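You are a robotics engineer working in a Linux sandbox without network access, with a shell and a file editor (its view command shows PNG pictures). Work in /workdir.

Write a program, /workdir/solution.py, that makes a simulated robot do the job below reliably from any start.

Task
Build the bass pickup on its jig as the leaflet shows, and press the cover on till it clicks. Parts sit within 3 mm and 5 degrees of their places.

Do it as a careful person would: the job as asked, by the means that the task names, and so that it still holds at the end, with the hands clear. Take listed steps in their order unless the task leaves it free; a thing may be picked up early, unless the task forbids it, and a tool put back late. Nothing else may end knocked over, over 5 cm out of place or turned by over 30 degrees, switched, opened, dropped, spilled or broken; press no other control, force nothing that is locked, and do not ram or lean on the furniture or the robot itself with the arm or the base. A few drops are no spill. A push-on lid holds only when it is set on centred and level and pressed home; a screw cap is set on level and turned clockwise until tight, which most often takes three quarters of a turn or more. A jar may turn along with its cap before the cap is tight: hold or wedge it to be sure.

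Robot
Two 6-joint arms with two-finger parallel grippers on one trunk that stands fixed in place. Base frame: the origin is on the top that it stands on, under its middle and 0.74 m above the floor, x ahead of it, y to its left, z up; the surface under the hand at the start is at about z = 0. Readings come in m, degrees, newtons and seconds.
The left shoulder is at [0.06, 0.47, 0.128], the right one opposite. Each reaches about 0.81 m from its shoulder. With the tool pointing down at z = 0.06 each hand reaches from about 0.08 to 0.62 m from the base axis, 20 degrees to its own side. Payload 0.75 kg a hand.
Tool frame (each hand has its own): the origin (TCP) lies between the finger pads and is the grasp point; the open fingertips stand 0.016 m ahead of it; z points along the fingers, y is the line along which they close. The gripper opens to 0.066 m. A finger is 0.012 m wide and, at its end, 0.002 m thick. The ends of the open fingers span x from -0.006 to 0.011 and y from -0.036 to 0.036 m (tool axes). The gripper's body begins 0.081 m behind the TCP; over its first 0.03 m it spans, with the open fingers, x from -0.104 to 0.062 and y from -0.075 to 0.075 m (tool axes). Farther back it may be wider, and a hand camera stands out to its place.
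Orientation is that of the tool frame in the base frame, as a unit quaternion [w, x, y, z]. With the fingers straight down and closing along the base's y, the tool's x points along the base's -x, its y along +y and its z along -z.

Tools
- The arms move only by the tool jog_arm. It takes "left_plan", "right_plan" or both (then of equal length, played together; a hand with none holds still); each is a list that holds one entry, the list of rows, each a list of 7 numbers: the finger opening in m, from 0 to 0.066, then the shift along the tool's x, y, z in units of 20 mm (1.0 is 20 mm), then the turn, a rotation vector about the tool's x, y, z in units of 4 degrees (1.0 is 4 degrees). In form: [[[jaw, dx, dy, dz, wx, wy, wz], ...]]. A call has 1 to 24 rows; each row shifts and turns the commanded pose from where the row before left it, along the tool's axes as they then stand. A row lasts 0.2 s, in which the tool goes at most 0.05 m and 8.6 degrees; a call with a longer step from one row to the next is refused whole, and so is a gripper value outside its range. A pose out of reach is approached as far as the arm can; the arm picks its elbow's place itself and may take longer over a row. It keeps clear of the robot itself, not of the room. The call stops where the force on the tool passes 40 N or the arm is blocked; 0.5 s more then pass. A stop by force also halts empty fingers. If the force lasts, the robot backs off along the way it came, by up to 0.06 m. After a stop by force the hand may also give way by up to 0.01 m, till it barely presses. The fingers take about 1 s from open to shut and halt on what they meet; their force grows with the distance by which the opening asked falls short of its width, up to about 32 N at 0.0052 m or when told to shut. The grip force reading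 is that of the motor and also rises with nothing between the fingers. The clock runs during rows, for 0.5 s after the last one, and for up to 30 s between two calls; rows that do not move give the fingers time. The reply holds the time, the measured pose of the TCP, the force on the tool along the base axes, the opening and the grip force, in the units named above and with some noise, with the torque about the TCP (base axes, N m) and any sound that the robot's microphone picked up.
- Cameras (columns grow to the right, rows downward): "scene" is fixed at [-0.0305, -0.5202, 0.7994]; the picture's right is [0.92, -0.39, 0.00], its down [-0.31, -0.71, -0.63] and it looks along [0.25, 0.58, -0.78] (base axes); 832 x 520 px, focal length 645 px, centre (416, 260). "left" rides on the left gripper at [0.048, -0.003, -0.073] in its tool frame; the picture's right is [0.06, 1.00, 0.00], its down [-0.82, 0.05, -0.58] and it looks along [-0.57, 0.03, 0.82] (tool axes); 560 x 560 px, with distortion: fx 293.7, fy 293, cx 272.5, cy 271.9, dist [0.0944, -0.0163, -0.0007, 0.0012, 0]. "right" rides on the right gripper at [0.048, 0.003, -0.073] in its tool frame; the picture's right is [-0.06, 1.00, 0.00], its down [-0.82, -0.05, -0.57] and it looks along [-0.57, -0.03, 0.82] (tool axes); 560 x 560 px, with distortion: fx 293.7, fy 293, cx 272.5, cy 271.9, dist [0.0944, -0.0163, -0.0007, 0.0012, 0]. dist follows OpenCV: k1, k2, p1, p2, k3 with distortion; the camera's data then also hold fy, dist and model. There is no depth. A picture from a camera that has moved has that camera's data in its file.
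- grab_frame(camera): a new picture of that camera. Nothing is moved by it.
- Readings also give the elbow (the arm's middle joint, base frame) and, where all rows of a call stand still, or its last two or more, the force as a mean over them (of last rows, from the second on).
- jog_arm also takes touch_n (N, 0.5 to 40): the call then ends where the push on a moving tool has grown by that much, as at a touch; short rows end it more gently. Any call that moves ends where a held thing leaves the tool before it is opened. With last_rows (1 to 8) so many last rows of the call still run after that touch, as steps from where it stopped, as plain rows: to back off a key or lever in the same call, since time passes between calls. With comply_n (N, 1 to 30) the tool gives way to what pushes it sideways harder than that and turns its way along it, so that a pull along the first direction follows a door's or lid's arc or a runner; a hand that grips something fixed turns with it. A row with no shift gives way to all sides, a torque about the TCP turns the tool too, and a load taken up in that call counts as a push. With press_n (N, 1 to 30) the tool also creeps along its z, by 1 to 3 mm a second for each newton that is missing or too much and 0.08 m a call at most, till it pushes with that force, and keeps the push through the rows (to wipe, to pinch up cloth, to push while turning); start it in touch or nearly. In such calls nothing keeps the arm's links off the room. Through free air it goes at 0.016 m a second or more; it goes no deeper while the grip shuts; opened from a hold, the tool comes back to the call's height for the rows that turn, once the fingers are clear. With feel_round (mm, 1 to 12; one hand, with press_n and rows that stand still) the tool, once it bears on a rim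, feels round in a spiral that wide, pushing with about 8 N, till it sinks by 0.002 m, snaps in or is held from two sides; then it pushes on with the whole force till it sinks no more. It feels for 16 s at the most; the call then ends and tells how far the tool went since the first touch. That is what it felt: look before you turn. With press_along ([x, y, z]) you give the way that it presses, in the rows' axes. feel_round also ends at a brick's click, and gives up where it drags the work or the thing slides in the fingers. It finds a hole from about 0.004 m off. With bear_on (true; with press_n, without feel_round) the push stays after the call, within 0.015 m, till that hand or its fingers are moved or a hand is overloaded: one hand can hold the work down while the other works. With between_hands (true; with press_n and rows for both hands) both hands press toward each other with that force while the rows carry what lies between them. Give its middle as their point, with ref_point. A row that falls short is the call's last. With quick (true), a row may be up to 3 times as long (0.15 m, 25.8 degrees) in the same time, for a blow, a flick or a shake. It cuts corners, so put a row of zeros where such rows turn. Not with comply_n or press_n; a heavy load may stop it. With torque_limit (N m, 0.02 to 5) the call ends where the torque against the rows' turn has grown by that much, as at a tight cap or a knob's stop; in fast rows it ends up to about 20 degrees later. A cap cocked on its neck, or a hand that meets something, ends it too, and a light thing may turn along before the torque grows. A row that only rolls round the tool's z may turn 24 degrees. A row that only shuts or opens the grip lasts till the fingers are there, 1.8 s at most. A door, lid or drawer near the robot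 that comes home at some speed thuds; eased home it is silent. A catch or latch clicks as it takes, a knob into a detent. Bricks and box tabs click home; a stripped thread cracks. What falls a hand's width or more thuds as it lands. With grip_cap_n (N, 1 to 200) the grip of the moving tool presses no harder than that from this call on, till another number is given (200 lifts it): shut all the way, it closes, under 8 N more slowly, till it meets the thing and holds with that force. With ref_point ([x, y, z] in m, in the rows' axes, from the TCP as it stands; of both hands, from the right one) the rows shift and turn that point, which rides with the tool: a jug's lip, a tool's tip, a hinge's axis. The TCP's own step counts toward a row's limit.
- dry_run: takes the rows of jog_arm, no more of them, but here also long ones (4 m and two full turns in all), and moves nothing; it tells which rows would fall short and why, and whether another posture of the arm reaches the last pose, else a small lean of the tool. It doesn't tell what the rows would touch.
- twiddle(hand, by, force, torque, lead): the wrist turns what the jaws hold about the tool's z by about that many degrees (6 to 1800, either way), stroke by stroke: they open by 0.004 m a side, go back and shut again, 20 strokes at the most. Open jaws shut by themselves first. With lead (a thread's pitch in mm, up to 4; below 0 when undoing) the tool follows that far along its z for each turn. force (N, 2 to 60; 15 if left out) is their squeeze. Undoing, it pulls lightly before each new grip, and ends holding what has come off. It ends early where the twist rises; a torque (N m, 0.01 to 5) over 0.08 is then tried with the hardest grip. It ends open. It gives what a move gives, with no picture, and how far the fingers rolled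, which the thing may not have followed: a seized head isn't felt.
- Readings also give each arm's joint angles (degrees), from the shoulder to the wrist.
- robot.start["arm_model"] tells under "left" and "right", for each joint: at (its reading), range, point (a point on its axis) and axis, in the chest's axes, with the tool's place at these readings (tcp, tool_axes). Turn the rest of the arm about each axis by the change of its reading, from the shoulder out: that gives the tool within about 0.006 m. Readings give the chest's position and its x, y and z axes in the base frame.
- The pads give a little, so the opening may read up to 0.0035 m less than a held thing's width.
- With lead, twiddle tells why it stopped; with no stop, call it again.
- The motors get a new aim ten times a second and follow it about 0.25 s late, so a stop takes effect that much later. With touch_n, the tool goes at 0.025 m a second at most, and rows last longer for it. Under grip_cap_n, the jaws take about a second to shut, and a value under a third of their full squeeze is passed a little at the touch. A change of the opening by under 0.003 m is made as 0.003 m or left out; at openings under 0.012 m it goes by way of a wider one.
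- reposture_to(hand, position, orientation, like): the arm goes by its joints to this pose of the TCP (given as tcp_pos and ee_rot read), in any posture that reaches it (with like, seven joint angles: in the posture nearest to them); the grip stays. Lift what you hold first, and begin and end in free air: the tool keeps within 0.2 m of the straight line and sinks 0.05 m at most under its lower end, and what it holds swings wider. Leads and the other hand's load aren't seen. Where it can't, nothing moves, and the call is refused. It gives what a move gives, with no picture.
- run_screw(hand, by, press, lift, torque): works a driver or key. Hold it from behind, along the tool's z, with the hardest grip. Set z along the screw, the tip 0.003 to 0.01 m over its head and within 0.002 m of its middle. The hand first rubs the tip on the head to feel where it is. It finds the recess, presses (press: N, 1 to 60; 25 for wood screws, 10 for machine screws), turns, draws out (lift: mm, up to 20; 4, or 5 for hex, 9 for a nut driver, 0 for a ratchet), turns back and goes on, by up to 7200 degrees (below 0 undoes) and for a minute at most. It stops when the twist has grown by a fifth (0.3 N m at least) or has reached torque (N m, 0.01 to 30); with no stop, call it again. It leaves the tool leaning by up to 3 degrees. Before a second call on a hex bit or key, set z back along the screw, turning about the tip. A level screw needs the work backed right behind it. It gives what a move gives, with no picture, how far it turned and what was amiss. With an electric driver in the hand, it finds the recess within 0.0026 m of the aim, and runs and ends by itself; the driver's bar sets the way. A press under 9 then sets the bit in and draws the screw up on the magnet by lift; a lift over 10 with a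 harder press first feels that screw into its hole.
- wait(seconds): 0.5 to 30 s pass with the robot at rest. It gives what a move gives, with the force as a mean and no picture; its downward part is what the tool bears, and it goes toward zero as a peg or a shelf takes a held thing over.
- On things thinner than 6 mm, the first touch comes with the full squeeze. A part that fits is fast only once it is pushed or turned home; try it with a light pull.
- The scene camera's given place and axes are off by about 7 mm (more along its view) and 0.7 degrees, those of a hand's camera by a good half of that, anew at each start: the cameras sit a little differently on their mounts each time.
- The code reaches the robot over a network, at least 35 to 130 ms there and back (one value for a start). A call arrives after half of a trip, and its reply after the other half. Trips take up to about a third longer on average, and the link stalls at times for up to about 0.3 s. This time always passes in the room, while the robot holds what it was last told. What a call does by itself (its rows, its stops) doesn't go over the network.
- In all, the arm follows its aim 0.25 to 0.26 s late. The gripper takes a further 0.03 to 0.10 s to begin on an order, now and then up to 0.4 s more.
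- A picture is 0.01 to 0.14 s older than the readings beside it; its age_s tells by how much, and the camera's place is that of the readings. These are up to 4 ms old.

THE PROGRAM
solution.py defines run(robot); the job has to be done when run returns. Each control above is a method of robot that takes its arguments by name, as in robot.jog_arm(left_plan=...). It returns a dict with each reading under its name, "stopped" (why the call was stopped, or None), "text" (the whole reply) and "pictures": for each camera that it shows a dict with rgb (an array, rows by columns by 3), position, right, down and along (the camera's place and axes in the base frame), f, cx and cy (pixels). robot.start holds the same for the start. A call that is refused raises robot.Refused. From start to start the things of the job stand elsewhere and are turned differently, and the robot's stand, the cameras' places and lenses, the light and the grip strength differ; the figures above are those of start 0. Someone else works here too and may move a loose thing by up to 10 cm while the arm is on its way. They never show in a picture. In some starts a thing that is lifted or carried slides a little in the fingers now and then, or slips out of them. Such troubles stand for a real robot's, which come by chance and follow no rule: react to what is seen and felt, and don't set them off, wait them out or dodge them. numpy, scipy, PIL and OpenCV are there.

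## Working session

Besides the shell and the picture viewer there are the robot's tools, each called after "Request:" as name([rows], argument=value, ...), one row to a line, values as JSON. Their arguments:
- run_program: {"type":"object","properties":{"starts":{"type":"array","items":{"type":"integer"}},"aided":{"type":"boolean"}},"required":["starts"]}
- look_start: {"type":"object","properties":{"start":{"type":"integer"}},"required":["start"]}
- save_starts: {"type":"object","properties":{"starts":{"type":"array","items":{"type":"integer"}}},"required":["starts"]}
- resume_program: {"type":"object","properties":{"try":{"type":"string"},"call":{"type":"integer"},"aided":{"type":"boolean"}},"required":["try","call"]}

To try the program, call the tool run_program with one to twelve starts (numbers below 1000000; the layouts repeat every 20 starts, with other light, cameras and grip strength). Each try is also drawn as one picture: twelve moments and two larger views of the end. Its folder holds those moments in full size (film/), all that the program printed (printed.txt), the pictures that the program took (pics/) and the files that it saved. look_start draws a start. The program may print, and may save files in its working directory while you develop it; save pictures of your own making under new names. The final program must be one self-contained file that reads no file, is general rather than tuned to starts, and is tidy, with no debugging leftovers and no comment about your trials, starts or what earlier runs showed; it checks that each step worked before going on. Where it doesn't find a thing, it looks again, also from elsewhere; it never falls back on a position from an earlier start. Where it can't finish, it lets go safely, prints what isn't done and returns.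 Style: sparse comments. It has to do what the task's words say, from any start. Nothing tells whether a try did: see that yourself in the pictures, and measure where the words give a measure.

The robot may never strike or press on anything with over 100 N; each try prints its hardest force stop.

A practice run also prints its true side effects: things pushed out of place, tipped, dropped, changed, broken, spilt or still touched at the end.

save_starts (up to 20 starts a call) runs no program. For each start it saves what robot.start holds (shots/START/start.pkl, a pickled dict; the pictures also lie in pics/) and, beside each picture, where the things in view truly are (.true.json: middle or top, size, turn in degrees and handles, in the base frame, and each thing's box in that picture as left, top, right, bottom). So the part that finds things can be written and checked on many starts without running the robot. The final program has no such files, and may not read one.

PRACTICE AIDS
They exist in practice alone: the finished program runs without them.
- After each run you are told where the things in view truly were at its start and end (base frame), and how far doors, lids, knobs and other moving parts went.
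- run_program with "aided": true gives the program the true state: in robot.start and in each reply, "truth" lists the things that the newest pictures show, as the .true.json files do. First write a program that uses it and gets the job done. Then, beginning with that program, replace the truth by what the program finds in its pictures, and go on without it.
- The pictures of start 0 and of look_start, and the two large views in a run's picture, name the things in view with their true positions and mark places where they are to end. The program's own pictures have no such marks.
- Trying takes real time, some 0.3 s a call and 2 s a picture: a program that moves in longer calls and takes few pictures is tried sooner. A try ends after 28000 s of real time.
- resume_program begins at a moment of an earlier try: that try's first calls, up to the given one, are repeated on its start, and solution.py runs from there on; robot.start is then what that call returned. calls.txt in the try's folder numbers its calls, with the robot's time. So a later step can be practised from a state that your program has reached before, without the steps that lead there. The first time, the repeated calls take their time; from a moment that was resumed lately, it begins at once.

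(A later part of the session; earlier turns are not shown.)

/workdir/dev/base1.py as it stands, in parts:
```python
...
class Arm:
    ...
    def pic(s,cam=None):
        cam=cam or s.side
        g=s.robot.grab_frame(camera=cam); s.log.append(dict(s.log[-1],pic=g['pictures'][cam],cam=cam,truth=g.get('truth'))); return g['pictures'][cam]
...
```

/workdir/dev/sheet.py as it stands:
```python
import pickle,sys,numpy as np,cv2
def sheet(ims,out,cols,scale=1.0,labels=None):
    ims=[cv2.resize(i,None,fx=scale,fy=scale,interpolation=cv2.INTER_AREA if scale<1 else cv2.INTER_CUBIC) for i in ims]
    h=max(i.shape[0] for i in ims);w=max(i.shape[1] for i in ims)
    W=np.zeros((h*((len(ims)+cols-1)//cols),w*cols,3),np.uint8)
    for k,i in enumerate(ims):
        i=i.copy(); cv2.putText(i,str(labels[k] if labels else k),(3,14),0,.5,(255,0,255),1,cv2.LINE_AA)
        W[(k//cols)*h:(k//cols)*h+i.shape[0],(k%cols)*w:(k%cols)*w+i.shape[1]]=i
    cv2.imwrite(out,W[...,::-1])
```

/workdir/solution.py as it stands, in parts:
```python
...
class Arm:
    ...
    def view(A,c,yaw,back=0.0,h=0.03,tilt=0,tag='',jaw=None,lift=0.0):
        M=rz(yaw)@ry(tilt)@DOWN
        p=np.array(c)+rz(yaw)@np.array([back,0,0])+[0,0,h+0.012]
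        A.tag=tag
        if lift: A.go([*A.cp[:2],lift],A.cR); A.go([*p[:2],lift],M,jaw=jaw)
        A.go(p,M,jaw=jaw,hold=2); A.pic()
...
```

View /workdir/dev/a.png

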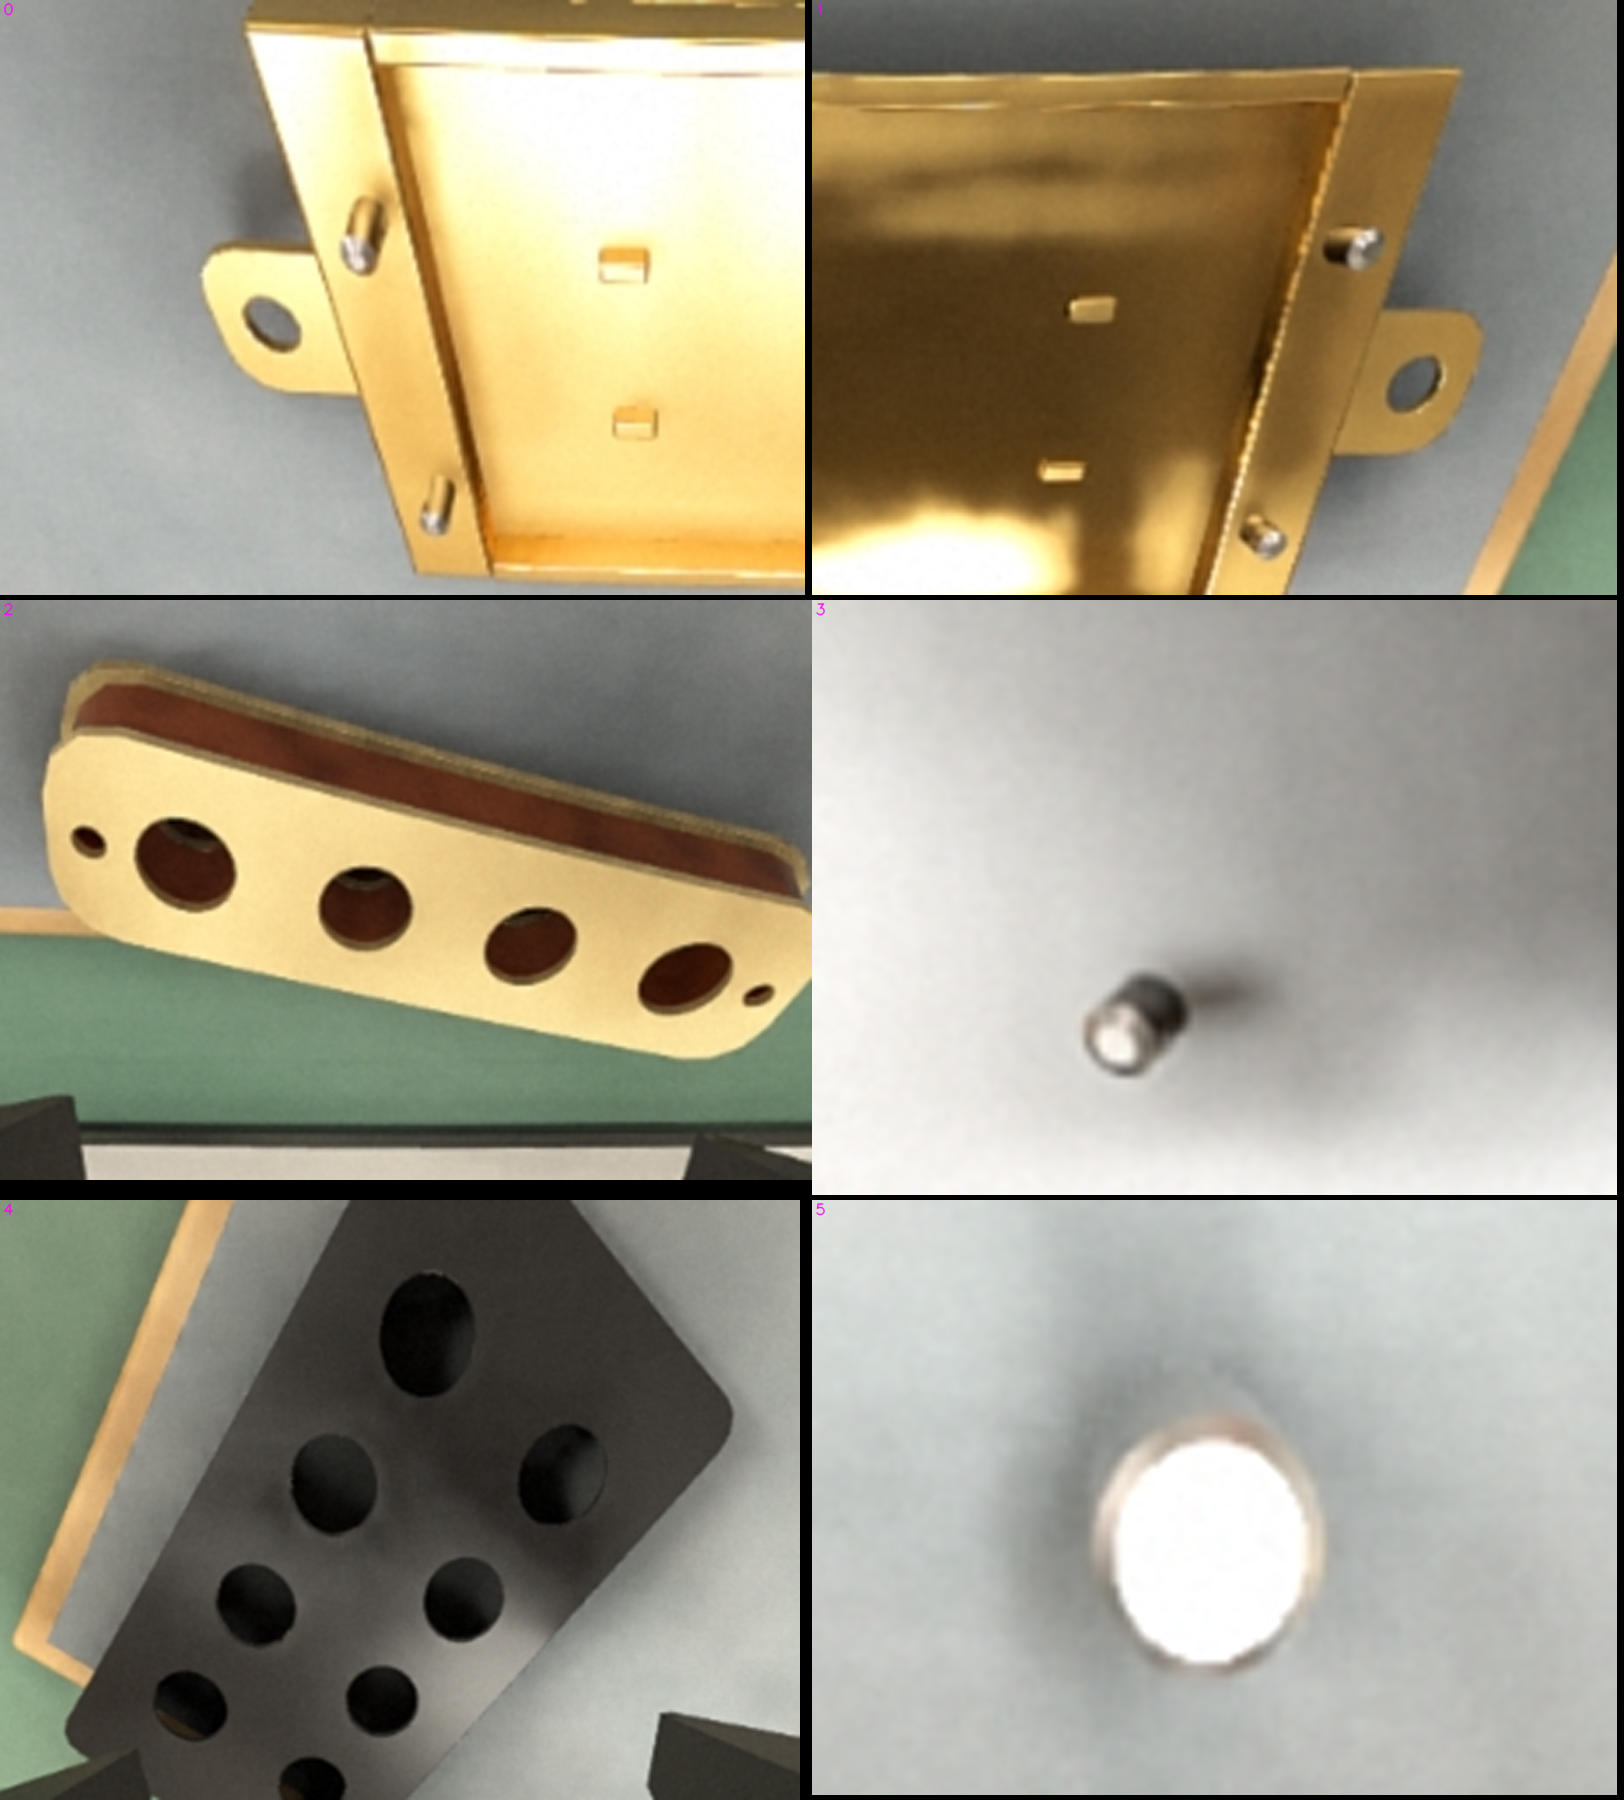

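```bash
cd /workdir
cat > dev/v_geo.py <<'EOF'
import numpy as np
import cv2
from scipy.spatial.transform import Rotation

UP = np.array([0.0, 0.0, 1.0])


def turn(vec):
    return cv2.Rodrigues(np.asarray(vec, float))[0]


def rot(axis, degrees):
    return turn(np.eye(3)["xyz".index(axis)] * np.radians(degrees))


def rotvec(R):
    return Rotation.from_matrix(R).as_rotvec()


def pose(p=(0, 0, 0), R=None):
    T = np.eye(4)
    T[:3, 3] = p
    if R is not None:
        T[:3, :3] = R
    return T


def inv(T):
    return pose(-T[:3, :3].T @ T[:3, 3], T[:3, :3].T)


def apply(T, P):
    return np.asarray(P, float) @ T[:3, :3].T + T[:3, 3]


def nudge(T, d):
    """Shifts a pose and turns it about its own origin, along the outer axes."""
    return pose(T[:3, 3] + d[:3], turn(d[3:]) @ T[:3, :3])


def gap(A, B):
    """The nudge that takes pose B to pose A."""
    return np.r_[A[:3, 3] - B[:3, 3], rotvec(A[:3, :3] @ B[:3, :3].T)]


def unit(v):
    v = np.asarray(v, float)
    return v / np.maximum(np.linalg.norm(v, axis=-1, keepdims=True), 1e-12)


def spread(mm, degrees):
    """Information matrix of a pose known to so many mm and degrees."""
    s = np.r_[np.broadcast_to(mm, 3), np.radians(np.broadcast_to(degrees, 3))]
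    return np.diag(1.0 / s ** 2)
EOF
cat > dev/v_fit.py <<'EOF'
from v_geo import *
# ---- shapes

ANY, LIGHT, DARK = (0, 0, 0), (0.58, 0.58, 0.58), (-0.58, -0.58, -0.58)
RED, WARM, COOL = (0.6, -0.9, -0.5), (1.0, 0.0, -1.0), (-1.0, 0.0, 1.0)


class Shape:
    """Edge samples of a thing: point, inward normal of its outline, the two faces, inner colour."""

    def __init__(self, step=2.0):
        self.step, self.rows, self.boxes, self.rods = step, [], [], []

    def add(self, P, T, A, B, tint, weight=1.0):
        n = len(P)
        cols = [np.broadcast_to(np.asarray(v, float), (n, 3)) for v in (P, T, A, B, tint)]
        self.rows.append(np.hstack(cols + [np.full((n, 1), weight)]))
        self.data = np.vstack(self.rows)

    def line(self, a, b, A, B, tint=ANY, weight=1.0, count=None):
        a, b = np.array(a, float), np.array(b, float)
        n = count or max(1, round(np.linalg.norm(b - a) / self.step))
        self.add(a + np.outer((np.arange(n) + 0.5) / n, b - a), unit(b - a), A, B, tint, weight)

    def arc(self, c, r, start, sweep, cap, side, tint, weight=1.0, count=None):
        n = count or max(2, round(r * np.radians(abs(sweep)) / self.step))
        a = np.radians(start + sweep * (np.arange(n) + 0.5) / n)
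        out = np.c_[np.cos(a), np.sin(a), 0 * a]
        self.add(np.array(c) + r * out, np.cross(UP, out), cap * UP, side * out, tint, weight)

    def rect(self, c, hx, hy, r=0.0, cap=1, side=1, tint=ANY, weight=1.0):
        c = np.array(c, float)
        for k in range(4):
            R = rot("z", 90 * k)
            u, v = (hx, hy) if k % 2 == 0 else (hy, hx)
            self.line(c + R @ [u, r - v, 0], c + R @ [u, v - r, 0], cap * UP, side * R[:, 0], tint, weight)
            if r:
                self.arc(c + R @ [u - r, v - r, 0], r, 90 * k, 90, cap, side, tint, weight)

    def ring(self, c, r, count, cap=1, side=0, tint=ANY, weight=1.0):
        self.arc(c, r, 0, 360, cap, side, tint, weight, count)

    def solid(self, low, high):
        self.boxes.append((np.array(low, float), np.array(high, float)))

    def seen_from(self, eye):
        """Samples that face the eye, given in the thing's own frame."""
        rows = [self.data]
        for c, r, height, count in self.rods:
            flat = (eye - c) * [1, 1, 0]
            far = np.linalg.norm(flat)
            if far > 1.5 * r:
                for sign in (-1, 1):
                    n = turn(UP * sign * np.arccos(r / far)) @ unit(flat)
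                    P = c + r * n + np.outer((np.arange(count) + 0.5) / count, UP * height)
                    rows.append(np.c_[P, np.tile(np.r_[UP, unit(flat), unit(flat), ANY, 1.0], (count, 1))])
        D = np.vstack(rows)
        ray = unit(eye - D[:, :3])
        facing = np.maximum((ray * D[:, 6:9]).sum(1), (ray * D[:, 9:12]).sum(1)) > 0.08
        return D[facing & ~self.hides(D[:, :3], eye)]

    def hides(self, P, eye, margin=-0.3):
        hidden = np.zeros(len(P), bool)
        d = eye - P
        d = np.where(np.abs(d) < 1e-9, 1e-9, d)
        for low, high in self.boxes:
            a, b = (low - margin - P) / d, (high + margin - P) / d
            hidden |= np.maximum(np.minimum(a, b).max(1), 0) < np.minimum(np.maximum(a, b).min(1), 1)
        return hidden


# ---- pictures

class View:
    """A picture with its distortion taken out. T is the camera's pose in the board frame."""

    def __init__(self, pic):
        rgb = np.asarray(pic["rgb"], np.uint8)
        self.f, self.c = float(pic["f"]), np.array([pic["cx"], pic["cy"]], float)
        self.free = np.full(rgb.shape[:2], 255, np.uint8)
        if pic.get("dist") is not None:
            K = np.array([[self.f, 0, self.c[0]], [0, pic.get("fy", self.f), self.c[1]], [0, 0, 1]])
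            flat = np.array([[self.f, 0, self.c[0]], [0, self.f, self.c[1]], [0, 0, 1]])
            maps = cv2.initUndistortRectifyMap(K, np.array(pic["dist"], float), None, flat, rgb.shape[1::-1], cv2.CV_32FC1)
            rgb = cv2.remap(rgb, *maps, cv2.INTER_CUBIC, borderMode=cv2.BORDER_REPLICATE)
            self.free = cv2.remap(self.free, *maps, cv2.INTER_NEAREST)
        self.free = cv2.erode(self.free, np.ones((5, 5), np.uint8), borderValue=0)
        self.rgb = rgb
        self.img = cv2.GaussianBlur(rgb.astype(np.float32), (0, 0), 0.6)
        u, _, v = np.linalg.svd(np.array([pic["right"], pic["down"], pic["along"]], float).T)
        self.read = pose(np.array(pic["position"]) * 1000.0, u @ v)
        self.T = self.read.copy()

    def pixels(self, C):
        return C[..., :2] / np.maximum(C[..., 2:], 1e-3) * self.f + self.c

    def project(self, P):
        return self.pixels(apply(inv(self.T), P))

    def rays(self, uv):
        uv = np.asarray(uv, float)
        return np.concatenate([(uv - self.c) / self.f, np.ones(uv.shape[:-1] + (1,))], -1) @ self.T[:3, :3].T

    def on_plane(self, uv, z):
        d = self.rays(uv)
        return self.T[:3, 3] + d * ((z - self.T[2, 3]) / np.minimum(d[..., 2:], -1e-3))

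    def sample(self, image, uv):
        uv = np.asarray(uv, np.float32)
        return cv2.remap(image, uv[..., 0], uv[..., 1], cv2.INTER_LINEAR)

    def clear(self, uv):
        return self.sample(self.free, np.asarray(uv).reshape(1, -1, 2))[0].reshape(np.shape(uv)[:-1]) > 250


class Edges:
    """The picture's edges found across the outline of a shape at pose T."""

    def __init__(self, view, shape, T, reach, blockers=()):
        eye = view.T[:3, 3]
        D = shape.seen_from(apply(inv(T), eye))
        P = apply(T, D[:, :3])
        keep = apply(inv(view.T), P)[:, 2] > 15
        for other, at in blockers:
            keep &= ~other.hides(apply(inv(at), P), apply(inv(at), eye), 0.7)
        uv = view.project(P)
        if keep.any():
            keep &= view.clear(np.clip(uv, -9, 2000))
        D, P, uv = D[keep], P[keep], uv[keep]
        self.count, self.local, self.uv = len(D), D[:, :3], uv
        if not self.count:
            return
        along = unit(view.project(P + 0.1 * D[:, 3:6] @ T[:3, :3].T) - uv)
        self.n = n = np.c_[along[:, 1], -along[:, 0]]
        C = apply(inv(view.T), P)
        g = view.f / C[:, 2:] * np.c_[n, -(n * C[:, :2]).sum(1) / C[:, 2]] @ view.T[:3, :3].T
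        self.J = np.c_[g, np.cross(P - T[:3, 3], g)]
        stride = max(1.0, reach / 16)
        s = np.arange(-np.ceil(reach / stride) - 2, np.ceil(reach / stride) + 2.1) * stride
        grid = uv[:, None] + s[None, :, None] * n[:, None]
        img = view.img if stride < 1.5 else cv2.GaussianBlur(view.img, (0, 0), stride / 2)
        colour = sum(view.sample(img, grid + k * along[:, None]) for k in (-1.5, 0, 1.5)) / 3
        step = (colour[:, 2:] - colour[:, :-2]) / 2
        tint = D[:, 12:15]
        power = np.where(tint.any(1)[:, None], (step * tint[:, None]).sum(2), np.linalg.norm(step, axis=2))
        a, b, c = power[:, :-2], power[:, 1:-1], power[:, 2:]
        peak = (b > a) & (b >= c) & view.clear(grid[:, 2:-2])
        level = 2.0 + 0.02 * colour[:, 2:-2].mean(2)
        strength = np.where(peak, np.maximum(b, 0) ** 2 / (b ** 2 + level ** 2), 0)
        strength *= np.clip(b / np.maximum(power.max(1, keepdims=True), 1e-3) * 2.0, 0.3, 1)
        where = s[2:-2] + stride * 0.5 * (a - c) / np.minimum(a - 2 * b + c, -1e-6)
        best = np.argsort(-strength, 1)[:, :4]
        self.strength = np.take_along_axis(strength, best, 1)
        self.offset = np.clip(np.take_along_axis(where, best, 1), -99, 99)
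        self.weight = D[:, 15]

    def match(self, d, sigma):
        """Weight and mean offset of the edges that agree with the nudge d."""
        r = self.offset - (self.J @ d)[:, None]
        w = self.strength * np.exp(-0.5 * (r / sigma) ** 2)
        total = w.sum(1)
        return total / (total + 0.15) * self.weight, (w * self.offset).sum(1) / (total + 1e-12)

    def agreement(self, sigma=1.0):
        return (self.strength * np.exp(-0.5 * (self.offset / sigma) ** 2)).max(1)


class Fit:
    def __init__(self, T, info, score, count):
        self.T, self.info, self.score, self.count = T, info, score, count


def fit(views, shape, T, prior, reach=8.0, blockers=(), start=None):
    """Pose of a shape from its edges in one or more views, held near T by the prior."""
    views = views if isinstance(views, list) else [views]
    now = T if start is None else start
    while True:
        found = [e for e in (Edges(v, shape, now, reach, blockers) for v in views) if e.count]
        if not found:
            return Fit(T, np.zeros((6, 6)), 0.0, 0)
        d, pull = np.zeros(6), gap(T, now)
        for sigma in np.geomspace(max(reach * 0.6, 1.0), max(reach * 0.22, 0.6), 7):
            info, b = np.zeros((6, 6)), np.zeros(6)
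            for e in found:
                w, offset = e.match(d, sigma)
                Jw = e.J * (w / (2.0 * sigma ** 2))[:, None]
                info += Jw.T @ e.J
                b += Jw.T @ offset
            d = np.linalg.solve(info + prior, b + prior @ pull)
        now = nudge(now, d)
        if reach <= 2.5:
            break
        reach = max(reach * 0.55, 2.5)
    found = [e for e in (Edges(v, shape, now, 3.0, blockers) for v in views) if e.count]
    weight = sum(e.weight.sum() for e in found)
    score = sum(e.agreement() @ e.weight for e in found) / max(weight, 1e-6)
    return Fit(now, info, score, sum(e.count for e in found))
EOF
cat > dev/vis.py <<'EOF'
from v_fit import *
from sheet import sheet
import pickle
np.set_printoptions(suppress=True,linewidth=200,precision=2)
def draw(view,items,S=2,blockers=()):
    im=cv2.resize(view.rgb,None,fx=S,fy=S,interpolation=cv2.INTER_CUBIC)
    for shape,T in items:
        e=Edges(view,shape,T,3.0,blockers)
        if not e.count: continue
        for p,a in zip(e.uv,e.agreement()):
            cv2.circle(im,(int(((p[0]+.5)*S-.5)*16),int(((p[1]+.5)*S-.5)*16)),int(16*max(0.7,S*.4)),(0,255,0) if a>.4 else (255,0,255),-1,cv2.LINE_AA,4)
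    return im
def rectify(view,x0,x1,y0,y1,z,s,grid=10):
    X,Y=np.meshgrid(np.arange(x0,x1,1/s),np.arange(y0,y1,1/s),indexing='ij')
    uv=view.project(np.dstack([X,Y,0*X+z])).astype(np.float32)
    im=cv2.remap(view.rgb,uv[...,0],uv[...,1],cv2.INTER_CUBIC)
    if grid:
        for x in range(int(np.ceil(x0/grid))*grid,int(x1),grid):
            for y in range(int(np.ceil(y0/grid))*grid,int(y1),grid): cv2.circle(im,(int((y-y0)*s),int((x-x0)*s)),1,(0,0,255),-1)
            cv2.putText(im,str(x),(0,int((x-x0)*s)+4),0,.35,(0,0,255))
        for y in range(int(np.ceil(y0/grid/2))*grid*2,int(y1),grid*2): cv2.putText(im,str(y),(int((y-y0)*s)-10,im.shape[0]-4),0,.35,(0,0,255))
    return im
def darkmask(v):
    m=(v.img.max(2)<70).astype(np.uint8); n,l=cv2.connectedComponents(cv2.morphologyEx(m,cv2.MORPH_OPEN,np.ones((5,5),np.uint8)))
    f=np.isin(l,[x for x in set(l[500:520,20:60].ravel())|set(l[500:520,500:540].ravel()) if x]); f[:190]=0
    v.free[cv2.dilate(f.astype(np.uint8),np.ones((9,9),np.uint8))>0]=0
EOF
cat > dev/g1.py <<'EOF'
from vis import *
d=pickle.load(open('../runs/008_start0/log.pkl','rb'))
E=[e for s in('left','right') for e in d[s] if 'pic' in e]
B=Shape(5.0)
B.rect((0,0,30),45,75); B.solid((-45,-75,13),(45,75,30))
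B.rect((25,0,13),115,280,tint=WARM); B.rect((25,0,13),111,276,side=0,tint=COOL)
ims=[];R=[]
for i in (7,29,28,31):
    v=View(E[i]['pic']); darkmask(v); v.T=pose((-251,-5,0))@v.read
    f=fit(v,B,pose(),spread(15,4),30); print(i,f.score,f.count,gap(f.T,pose())*[1,1,1,57,57,57])
    v.T=inv(f.T)@v.T; ims.append(draw(v,[(B,pose())],1)); R.append(v)
sheet(ims,'a.png',2)
EOF
cd dev; python3 g1.py
```

```text
7 0.5899995798299968 491 [ 9.75  8.84 -2.02  0.71  1.51  2.52]
29 0.6807221668084892 353 [-0.01 11.65  3.01  0.81  1.26  1.99]
28 0.6883391553074828 262 [ 0.3  10.97  3.98  0.86  1.27  2.1 ]
31 0.507337669746925 390 [6.22 5.24 0.67 0.21 2.26 2.88]
```

View /workdir/dev/a.png

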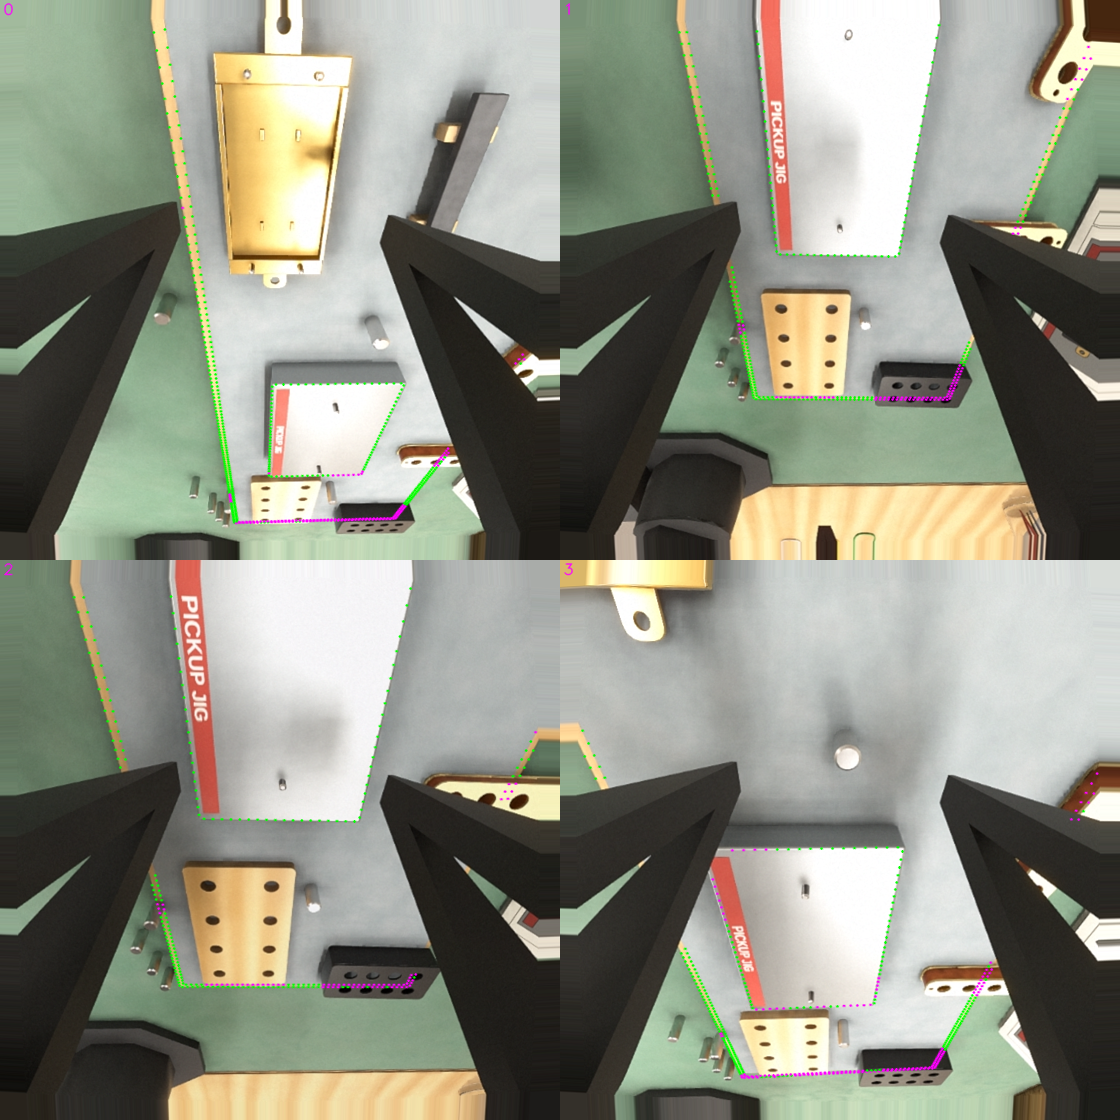

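```bash
cd /workdir; ls; ls dev runs; wc -l dev/*.py
```

```text
dev
pics
runs
shots
solution.py
start0
dev:
a.png
an1.py
b.png
base0.py
base1.py
g1.py
kin0.py
m0.png
m1.png
m2.png
mont.py
sheet.py
v_fit.py
v_geo.py
vis.py

runs:
002_start0
003_start0
004_start0
005_start0
006_start0
007_start0
008_start0
   42 dev/an1.py
   37 dev/base0.py
   70 dev/base1.py
   12 dev/g1.py
   25 dev/kin0.py
   13 dev/mont.py
    9 dev/sheet.py
  197 dev/v_fit.py
   54 dev/v_geo.py
   26 dev/vis.py
  485 total
```

```bash
cd /workdir; cat dev/v_geo.py dev/v_fit.py dev/vis.py dev/g1.py
```

```text
import numpy as np
import cv2
from scipy.spatial.transform import Rotation

UP = np.array([0.0, 0.0, 1.0])


def turn(vec):
    return cv2.Rodrigues(np.asarray(vec, float))[0]


def rot(axis, degrees):
    return turn(np.eye(3)["xyz".index(axis)] * np.radians(degrees))


def rotvec(R):
    return Rotation.from_matrix(R).as_rotvec()


def pose(p=(0, 0, 0), R=None):
    T = np.eye(4)
    T[:3, 3] = p
    if R is not None:
        T[:3, :3] = R
    return T


def inv(T):
    return pose(-T[:3, :3].T @ T[:3, 3], T[:3, :3].T)


def apply(T, P):
    return np.asarray(P, float) @ T[:3, :3].T + T[:3, 3]


def nudge(T, d):
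    """Shifts a pose and turns it about its own origin, along the outer axes."""
    return pose(T[:3, 3] + d[:3], turn(d[3:]) @ T[:3, :3])


def gap(A, B):
    """The nudge that takes pose B to pose A."""
    return np.r_[A[:3, 3] - B[:3, 3], rotvec(A[:3, :3] @ B[:3, :3].T)]


def unit(v):
    v = np.asarray(v, float)
    return v / np.maximum(np.linalg.norm(v, axis=-1, keepdims=True), 1e-12)


def spread(mm, degrees):
    """Information matrix of a pose known to so many mm and degrees."""
    s = np.r_[np.broadcast_to(mm, 3), np.radians(np.broadcast_to(degrees, 3))]
    return np.diag(1.0 / s ** 2)
from v_geo import *
# ---- shapes

ANY, LIGHT, DARK = (0, 0, 0), (0.58, 0.58, 0.58), (-0.58, -0.58, -0.58)
RED, WARM, COOL = (0.6, -0.9, -0.5), (1.0, 0.0, -1.0), (-1.0, 0.0, 1.0)


class Shape:
    """Edge samples of a thing: point, inward normal of its outline, the two faces, inner colour."""

    def __init__(self, step=2.0):
        self.step, self.rows, self.boxes, self.rods = step, [], [], []

    def add(self, P, T, A, B, tint, weight=1.0):
        n = len(P)
        cols = [np.broadcast_to(np.asarray(v, float), (n, 3)) for v in (P, T, A, B, tint)]
        self.rows.append(np.hstack(cols + [np.full((n, 1), weight)]))
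        self.data = np.vstack(self.rows)

    def line(self, a, b, A, B, tint=ANY, weight=1.0, count=None):
        a, b = np.array(a, float), np.array(b, float)
        n = count or max(1, round(np.linalg.norm(b - a) / self.step))
        self.add(a + np.outer((np.arange(n) + 0.5) / n, b - a), unit(b - a), A, B, tint, weight)

    def arc(self, c, r, start, sweep, cap, side, tint, weight=1.0, count=None):
        n = count or max(2, round(r * np.radians(abs(sweep)) / self.step))
        a = np.radians(start + sweep * (np.arange(n) + 0.5) / n)
        out = np.c_[np.cos(a), np.sin(a), 0 * a]
        self.add(np.array(c) + r * out, np.cross(UP, out), cap * UP, side * out, tint, weight)

    def rect(self, c, hx, hy, r=0.0, cap=1, side=1, tint=ANY, weight=1.0):
        c = np.array(c, float)
        for k in range(4):
            R = rot("z", 90 * k)
            u, v = (hx, hy) if k % 2 == 0 else (hy, hx)
            self.line(c + R @ [u, r - v, 0], c + R @ [u, v - r, 0], cap * UP, side * R[:, 0], tint, weight)
            if r:
                self.arc(c + R @ [u - r, v - r, 0], r, 90 * k, 90, cap, side, tint, weight)

    def ring(self, c, r, count, cap=1, side=0, tint=ANY, weight=1.0):
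        self.arc(c, r, 0, 360, cap, side, tint, weight, count)

    def solid(self, low, high):
        self.boxes.append((np.array(low, float), np.array(high, float)))

    def seen_from(self, eye):
        """Samples that face the eye, given in the thing's own frame."""
        rows = [self.data]
        for c, r, height, count in self.rods:
            flat = (eye - c) * [1, 1, 0]
            far = np.linalg.norm(flat)
            if far > 1.5 * r:
                for sign in (-1, 1):
                    n = turn(UP * sign * np.arccos(r / far)) @ unit(flat)
                    P = c + r * n + np.outer((np.arange(count) + 0.5) / count, UP * height)
                    rows.append(np.c_[P, np.tile(np.r_[UP, unit(flat), unit(flat), ANY, 1.0], (count, 1))])
        D = np.vstack(rows)
        ray = unit(eye - D[:, :3])
        facing = np.maximum((ray * D[:, 6:9]).sum(1), (ray * D[:, 9:12]).sum(1)) > 0.08
        return D[facing & ~self.hides(D[:, :3], eye)]

    def hides(self, P, eye, margin=-0.3):
        hidden = np.zeros(len(P), bool)
        d = eye - P
        d = np.where(np.abs(d) < 1e-9, 1e-9, d)
        for low, high in self.boxes:
            a, b = (low - margin - P) / d, (high + margin - P) / d
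            hidden |= np.maximum(np.minimum(a, b).max(1), 0) < np.minimum(np.maximum(a, b).min(1), 1)
        return hidden


# ---- pictures

class View:
    """A picture with its distortion taken out. T is the camera's pose in the board frame."""

    def __init__(self, pic):
        rgb = np.asarray(pic["rgb"], np.uint8)
        self.f, self.c = float(pic["f"]), np.array([pic["cx"], pic["cy"]], float)
        self.free = np.full(rgb.shape[:2], 255, np.uint8)
        if pic.get("dist") is not None:
            K = np.array([[self.f, 0, self.c[0]], [0, pic.get("fy", self.f), self.c[1]], [0, 0, 1]])
            flat = np.array([[self.f, 0, self.c[0]], [0, self.f, self.c[1]], [0, 0, 1]])
            maps = cv2.initUndistortRectifyMap(K, np.array(pic["dist"], float), None, flat, rgb.shape[1::-1], cv2.CV_32FC1)
            rgb = cv2.remap(rgb, *maps, cv2.INTER_CUBIC, borderMode=cv2.BORDER_REPLICATE)
            self.free = cv2.remap(self.free, *maps, cv2.INTER_NEAREST)
        self.free = cv2.erode(self.free, np.ones((5, 5), np.uint8), borderValue=0)
        self.rgb = rgb
        self.img = cv2.GaussianBlur(rgb.astype(np.float32), (0, 0), 0.6)
        u, _, v = np.linalg.svd(np.array([pic["right"], pic["down"], pic["along"]], float).T)
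        self.read = pose(np.array(pic["position"]) * 1000.0, u @ v)
        self.T = self.read.copy()

    def pixels(self, C):
        return C[..., :2] / np.maximum(C[..., 2:], 1e-3) * self.f + self.c

    def project(self, P):
        return self.pixels(apply(inv(self.T), P))

    def rays(self, uv):
        uv = np.asarray(uv, float)
        return np.concatenate([(uv - self.c) / self.f, np.ones(uv.shape[:-1] + (1,))], -1) @ self.T[:3, :3].T

    def on_plane(self, uv, z):
        d = self.rays(uv)
        return self.T[:3, 3] + d * ((z - self.T[2, 3]) / np.minimum(d[..., 2:], -1e-3))

    def sample(self, image, uv):
        uv = np.asarray(uv, np.float32)
        return cv2.remap(image, uv[..., 0], uv[..., 1], cv2.INTER_LINEAR)

    def clear(self, uv):
        return self.sample(self.free, np.asarray(uv).reshape(1, -1, 2))[0].reshape(np.shape(uv)[:-1]) > 250


class Edges:
    """The picture's edges found across the outline of a shape at pose T."""

    def __init__(self, view, shape, T, reach, blockers=()):
        eye = view.T[:3, 3]
        D = shape.seen_from(apply(inv(T), eye))
        P = apply(T, D[:, :3])
        keep = apply(inv(view.T), P)[:, 2] > 15
        for other, at in blockers:
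            keep &= ~other.hides(apply(inv(at), P), apply(inv(at), eye), 0.7)
        uv = view.project(P)
        if keep.any():
            keep &= view.clear(np.clip(uv, -9, 2000))
        D, P, uv = D[keep], P[keep], uv[keep]
        self.count, self.local, self.uv = len(D), D[:, :3], uv
        if not self.count:
            return
        along = unit(view.project(P + 0.1 * D[:, 3:6] @ T[:3, :3].T) - uv)
        self.n = n = np.c_[along[:, 1], -along[:, 0]]
        C = apply(inv(view.T), P)
        g = view.f / C[:, 2:] * np.c_[n, -(n * C[:, :2]).sum(1) / C[:, 2]] @ view.T[:3, :3].T
        self.J = np.c_[g, np.cross(P - T[:3, 3], g)]
        stride = max(1.0, reach / 16)
        s = np.arange(-np.ceil(reach / stride) - 2, np.ceil(reach / stride) + 2.1) * stride
        grid = uv[:, None] + s[None, :, None] * n[:, None]
        img = view.img if stride < 1.5 else cv2.GaussianBlur(view.img, (0, 0), stride / 2)
        colour = sum(view.sample(img, grid + k * along[:, None]) for k in (-1.5, 0, 1.5)) / 3
        step = (colour[:, 2:] - colour[:, :-2]) / 2
        tint = D[:, 12:15]
        power = np.where(tint.any(1)[:, None], (step * tint[:, None]).sum(2), np.linalg.norm(step, axis=2))
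        a, b, c = power[:, :-2], power[:, 1:-1], power[:, 2:]
        peak = (b > a) & (b >= c) & view.clear(grid[:, 2:-2])
        level = 2.0 + 0.02 * colour[:, 2:-2].mean(2)
        strength = np.where(peak, np.maximum(b, 0) ** 2 / (b ** 2 + level ** 2), 0)
        strength *= np.clip(b / np.maximum(power.max(1, keepdims=True), 1e-3) * 2.0, 0.3, 1)
        where = s[2:-2] + stride * 0.5 * (a - c) / np.minimum(a - 2 * b + c, -1e-6)
        best = np.argsort(-strength, 1)[:, :4]
        self.strength = np.take_along_axis(strength, best, 1)
        self.offset = np.clip(np.take_along_axis(where, best, 1), -99, 99)
        self.weight = D[:, 15]

    def match(self, d, sigma):
        """Weight and mean offset of the edges that agree with the nudge d."""
        r = self.offset - (self.J @ d)[:, None]
        w = self.strength * np.exp(-0.5 * (r / sigma) ** 2)
        total = w.sum(1)
        return total / (total + 0.15) * self.weight, (w * self.offset).sum(1) / (total + 1e-12)

    def agreement(self, sigma=1.0):
        return (self.strength * np.exp(-0.5 * (self.offset / sigma) ** 2)).max(1)


class Fit:
    def __init__(self, T, info, score, count):
        self.T, self.info, self.score, self.count = T, info, score, count


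def fit(views, shape, T, prior, reach=8.0, blockers=(), start=None):
    """Pose of a shape from its edges in one or more views, held near T by the prior."""
    views = views if isinstance(views, list) else [views]
    now = T if start is None else start
    while True:
        found = [e for e in (Edges(v, shape, now, reach, blockers) for v in views) if e.count]
        if not found:
            return Fit(T, np.zeros((6, 6)), 0.0, 0)
        d, pull = np.zeros(6), gap(T, now)
        for sigma in np.geomspace(max(reach * 0.6, 1.0), max(reach * 0.22, 0.6), 7):
            info, b = np.zeros((6, 6)), np.zeros(6)
            for e in found:
                w, offset = e.match(d, sigma)
                Jw = e.J * (w / (2.0 * sigma ** 2))[:, None]
                info += Jw.T @ e.J
                b += Jw.T @ offset
            d = np.linalg.solve(info + prior, b + prior @ pull)
        now = nudge(now, d)
        if reach <= 2.5:
            break
        reach = max(reach * 0.55, 2.5)
    found = [e for e in (Edges(v, shape, now, 3.0, blockers) for v in views) if e.count]
    weight = sum(e.weight.sum() for e in found)
    score = sum(e.agreement() @ e.weight for e in found) / max(weight, 1e-6)
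    return Fit(now, info, score, sum(e.count for e in found))
from v_fit import *
from sheet import sheet
import pickle
np.set_printoptions(suppress=True,linewidth=200,precision=2)
def draw(view,items,S=2,blockers=()):
    im=cv2.resize(view.rgb,None,fx=S,fy=S,interpolation=cv2.INTER_CUBIC)
    for shape,T in items:
        e=Edges(view,shape,T,3.0,blockers)
        if not e.count: continue
        for p,a in zip(e.uv,e.agreement()):
            cv2.circle(im,(int(((p[0]+.5)*S-.5)*16),int(((p[1]+.5)*S-.5)*16)),int(16*max(0.7,S*.4)),(0,255,0) if a>.4 else (255,0,255),-1,cv2.LINE_AA,4)
    return im
def rectify(view,x0,x1,y0,y1,z,s,grid=10):
    X,Y=np.meshgrid(np.arange(x0,x1,1/s),np.arange(y0,y1,1/s),indexing='ij')
    uv=view.project(np.dstack([X,Y,0*X+z])).astype(np.float32)
    im=cv2.remap(view.rgb,uv[...,0],uv[...,1],cv2.INTER_CUBIC)
    if grid:
        for x in range(int(np.ceil(x0/grid))*grid,int(x1),grid):
            for y in range(int(np.ceil(y0/grid))*grid,int(y1),grid): cv2.circle(im,(int((y-y0)*s),int((x-x0)*s)),1,(0,0,255),-1)
            cv2.putText(im,str(x),(0,int((x-x0)*s)+4),0,.35,(0,0,255))
        for y in range(int(np.ceil(y0/grid/2))*grid*2,int(y1),grid*2): cv2.putText(im,str(y),(int((y-y0)*s)-10,im.shape[0]-4),0,.35,(0,0,255))
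    return im
def darkmask(v):
    m=(v.img.max(2)<70).astype(np.uint8); n,l=cv2.connectedComponents(cv2.morphologyEx(m,cv2.MORPH_OPEN,np.ones((5,5),np.uint8)))
    f=np.isin(l,[x for x in set(l[500:520,20:60].ravel())|set(l[500:520,500:540].ravel()) if x]); f[:190]=0
    v.free[cv2.dilate(f.astype(np.uint8),np.ones((9,9),np.uint8))>0]=0
from vis import *
d=pickle.load(open('../runs/008_start0/log.pkl','rb'))
E=[e for s in('left','right') for e in d[s] if 'pic' in e]
B=Shape(5.0)
B.rect((0,0,30),45,75); B.solid((-45,-75,13),(45,75,30))
B.rect((25,0,13),115,280,tint=WARM); B.rect((25,0,13),111,276,side=0,tint=COOL)
ims=[];R=[]
for i in (7,29,28,31):
    v=View(E[i]['pic']); darkmask(v); v.T=pose((-251,-5,0))@v.read
    f=fit(v,B,pose(),spread(15,4),30); print(i,f.score,f.count,gap(f.T,pose())*[1,1,1,57,57,57])
    v.T=inv(f.T)@v.T; ims.append(draw(v,[(B,pose())],1)); R.append(v)
sheet(ims,'a.png',2)
```

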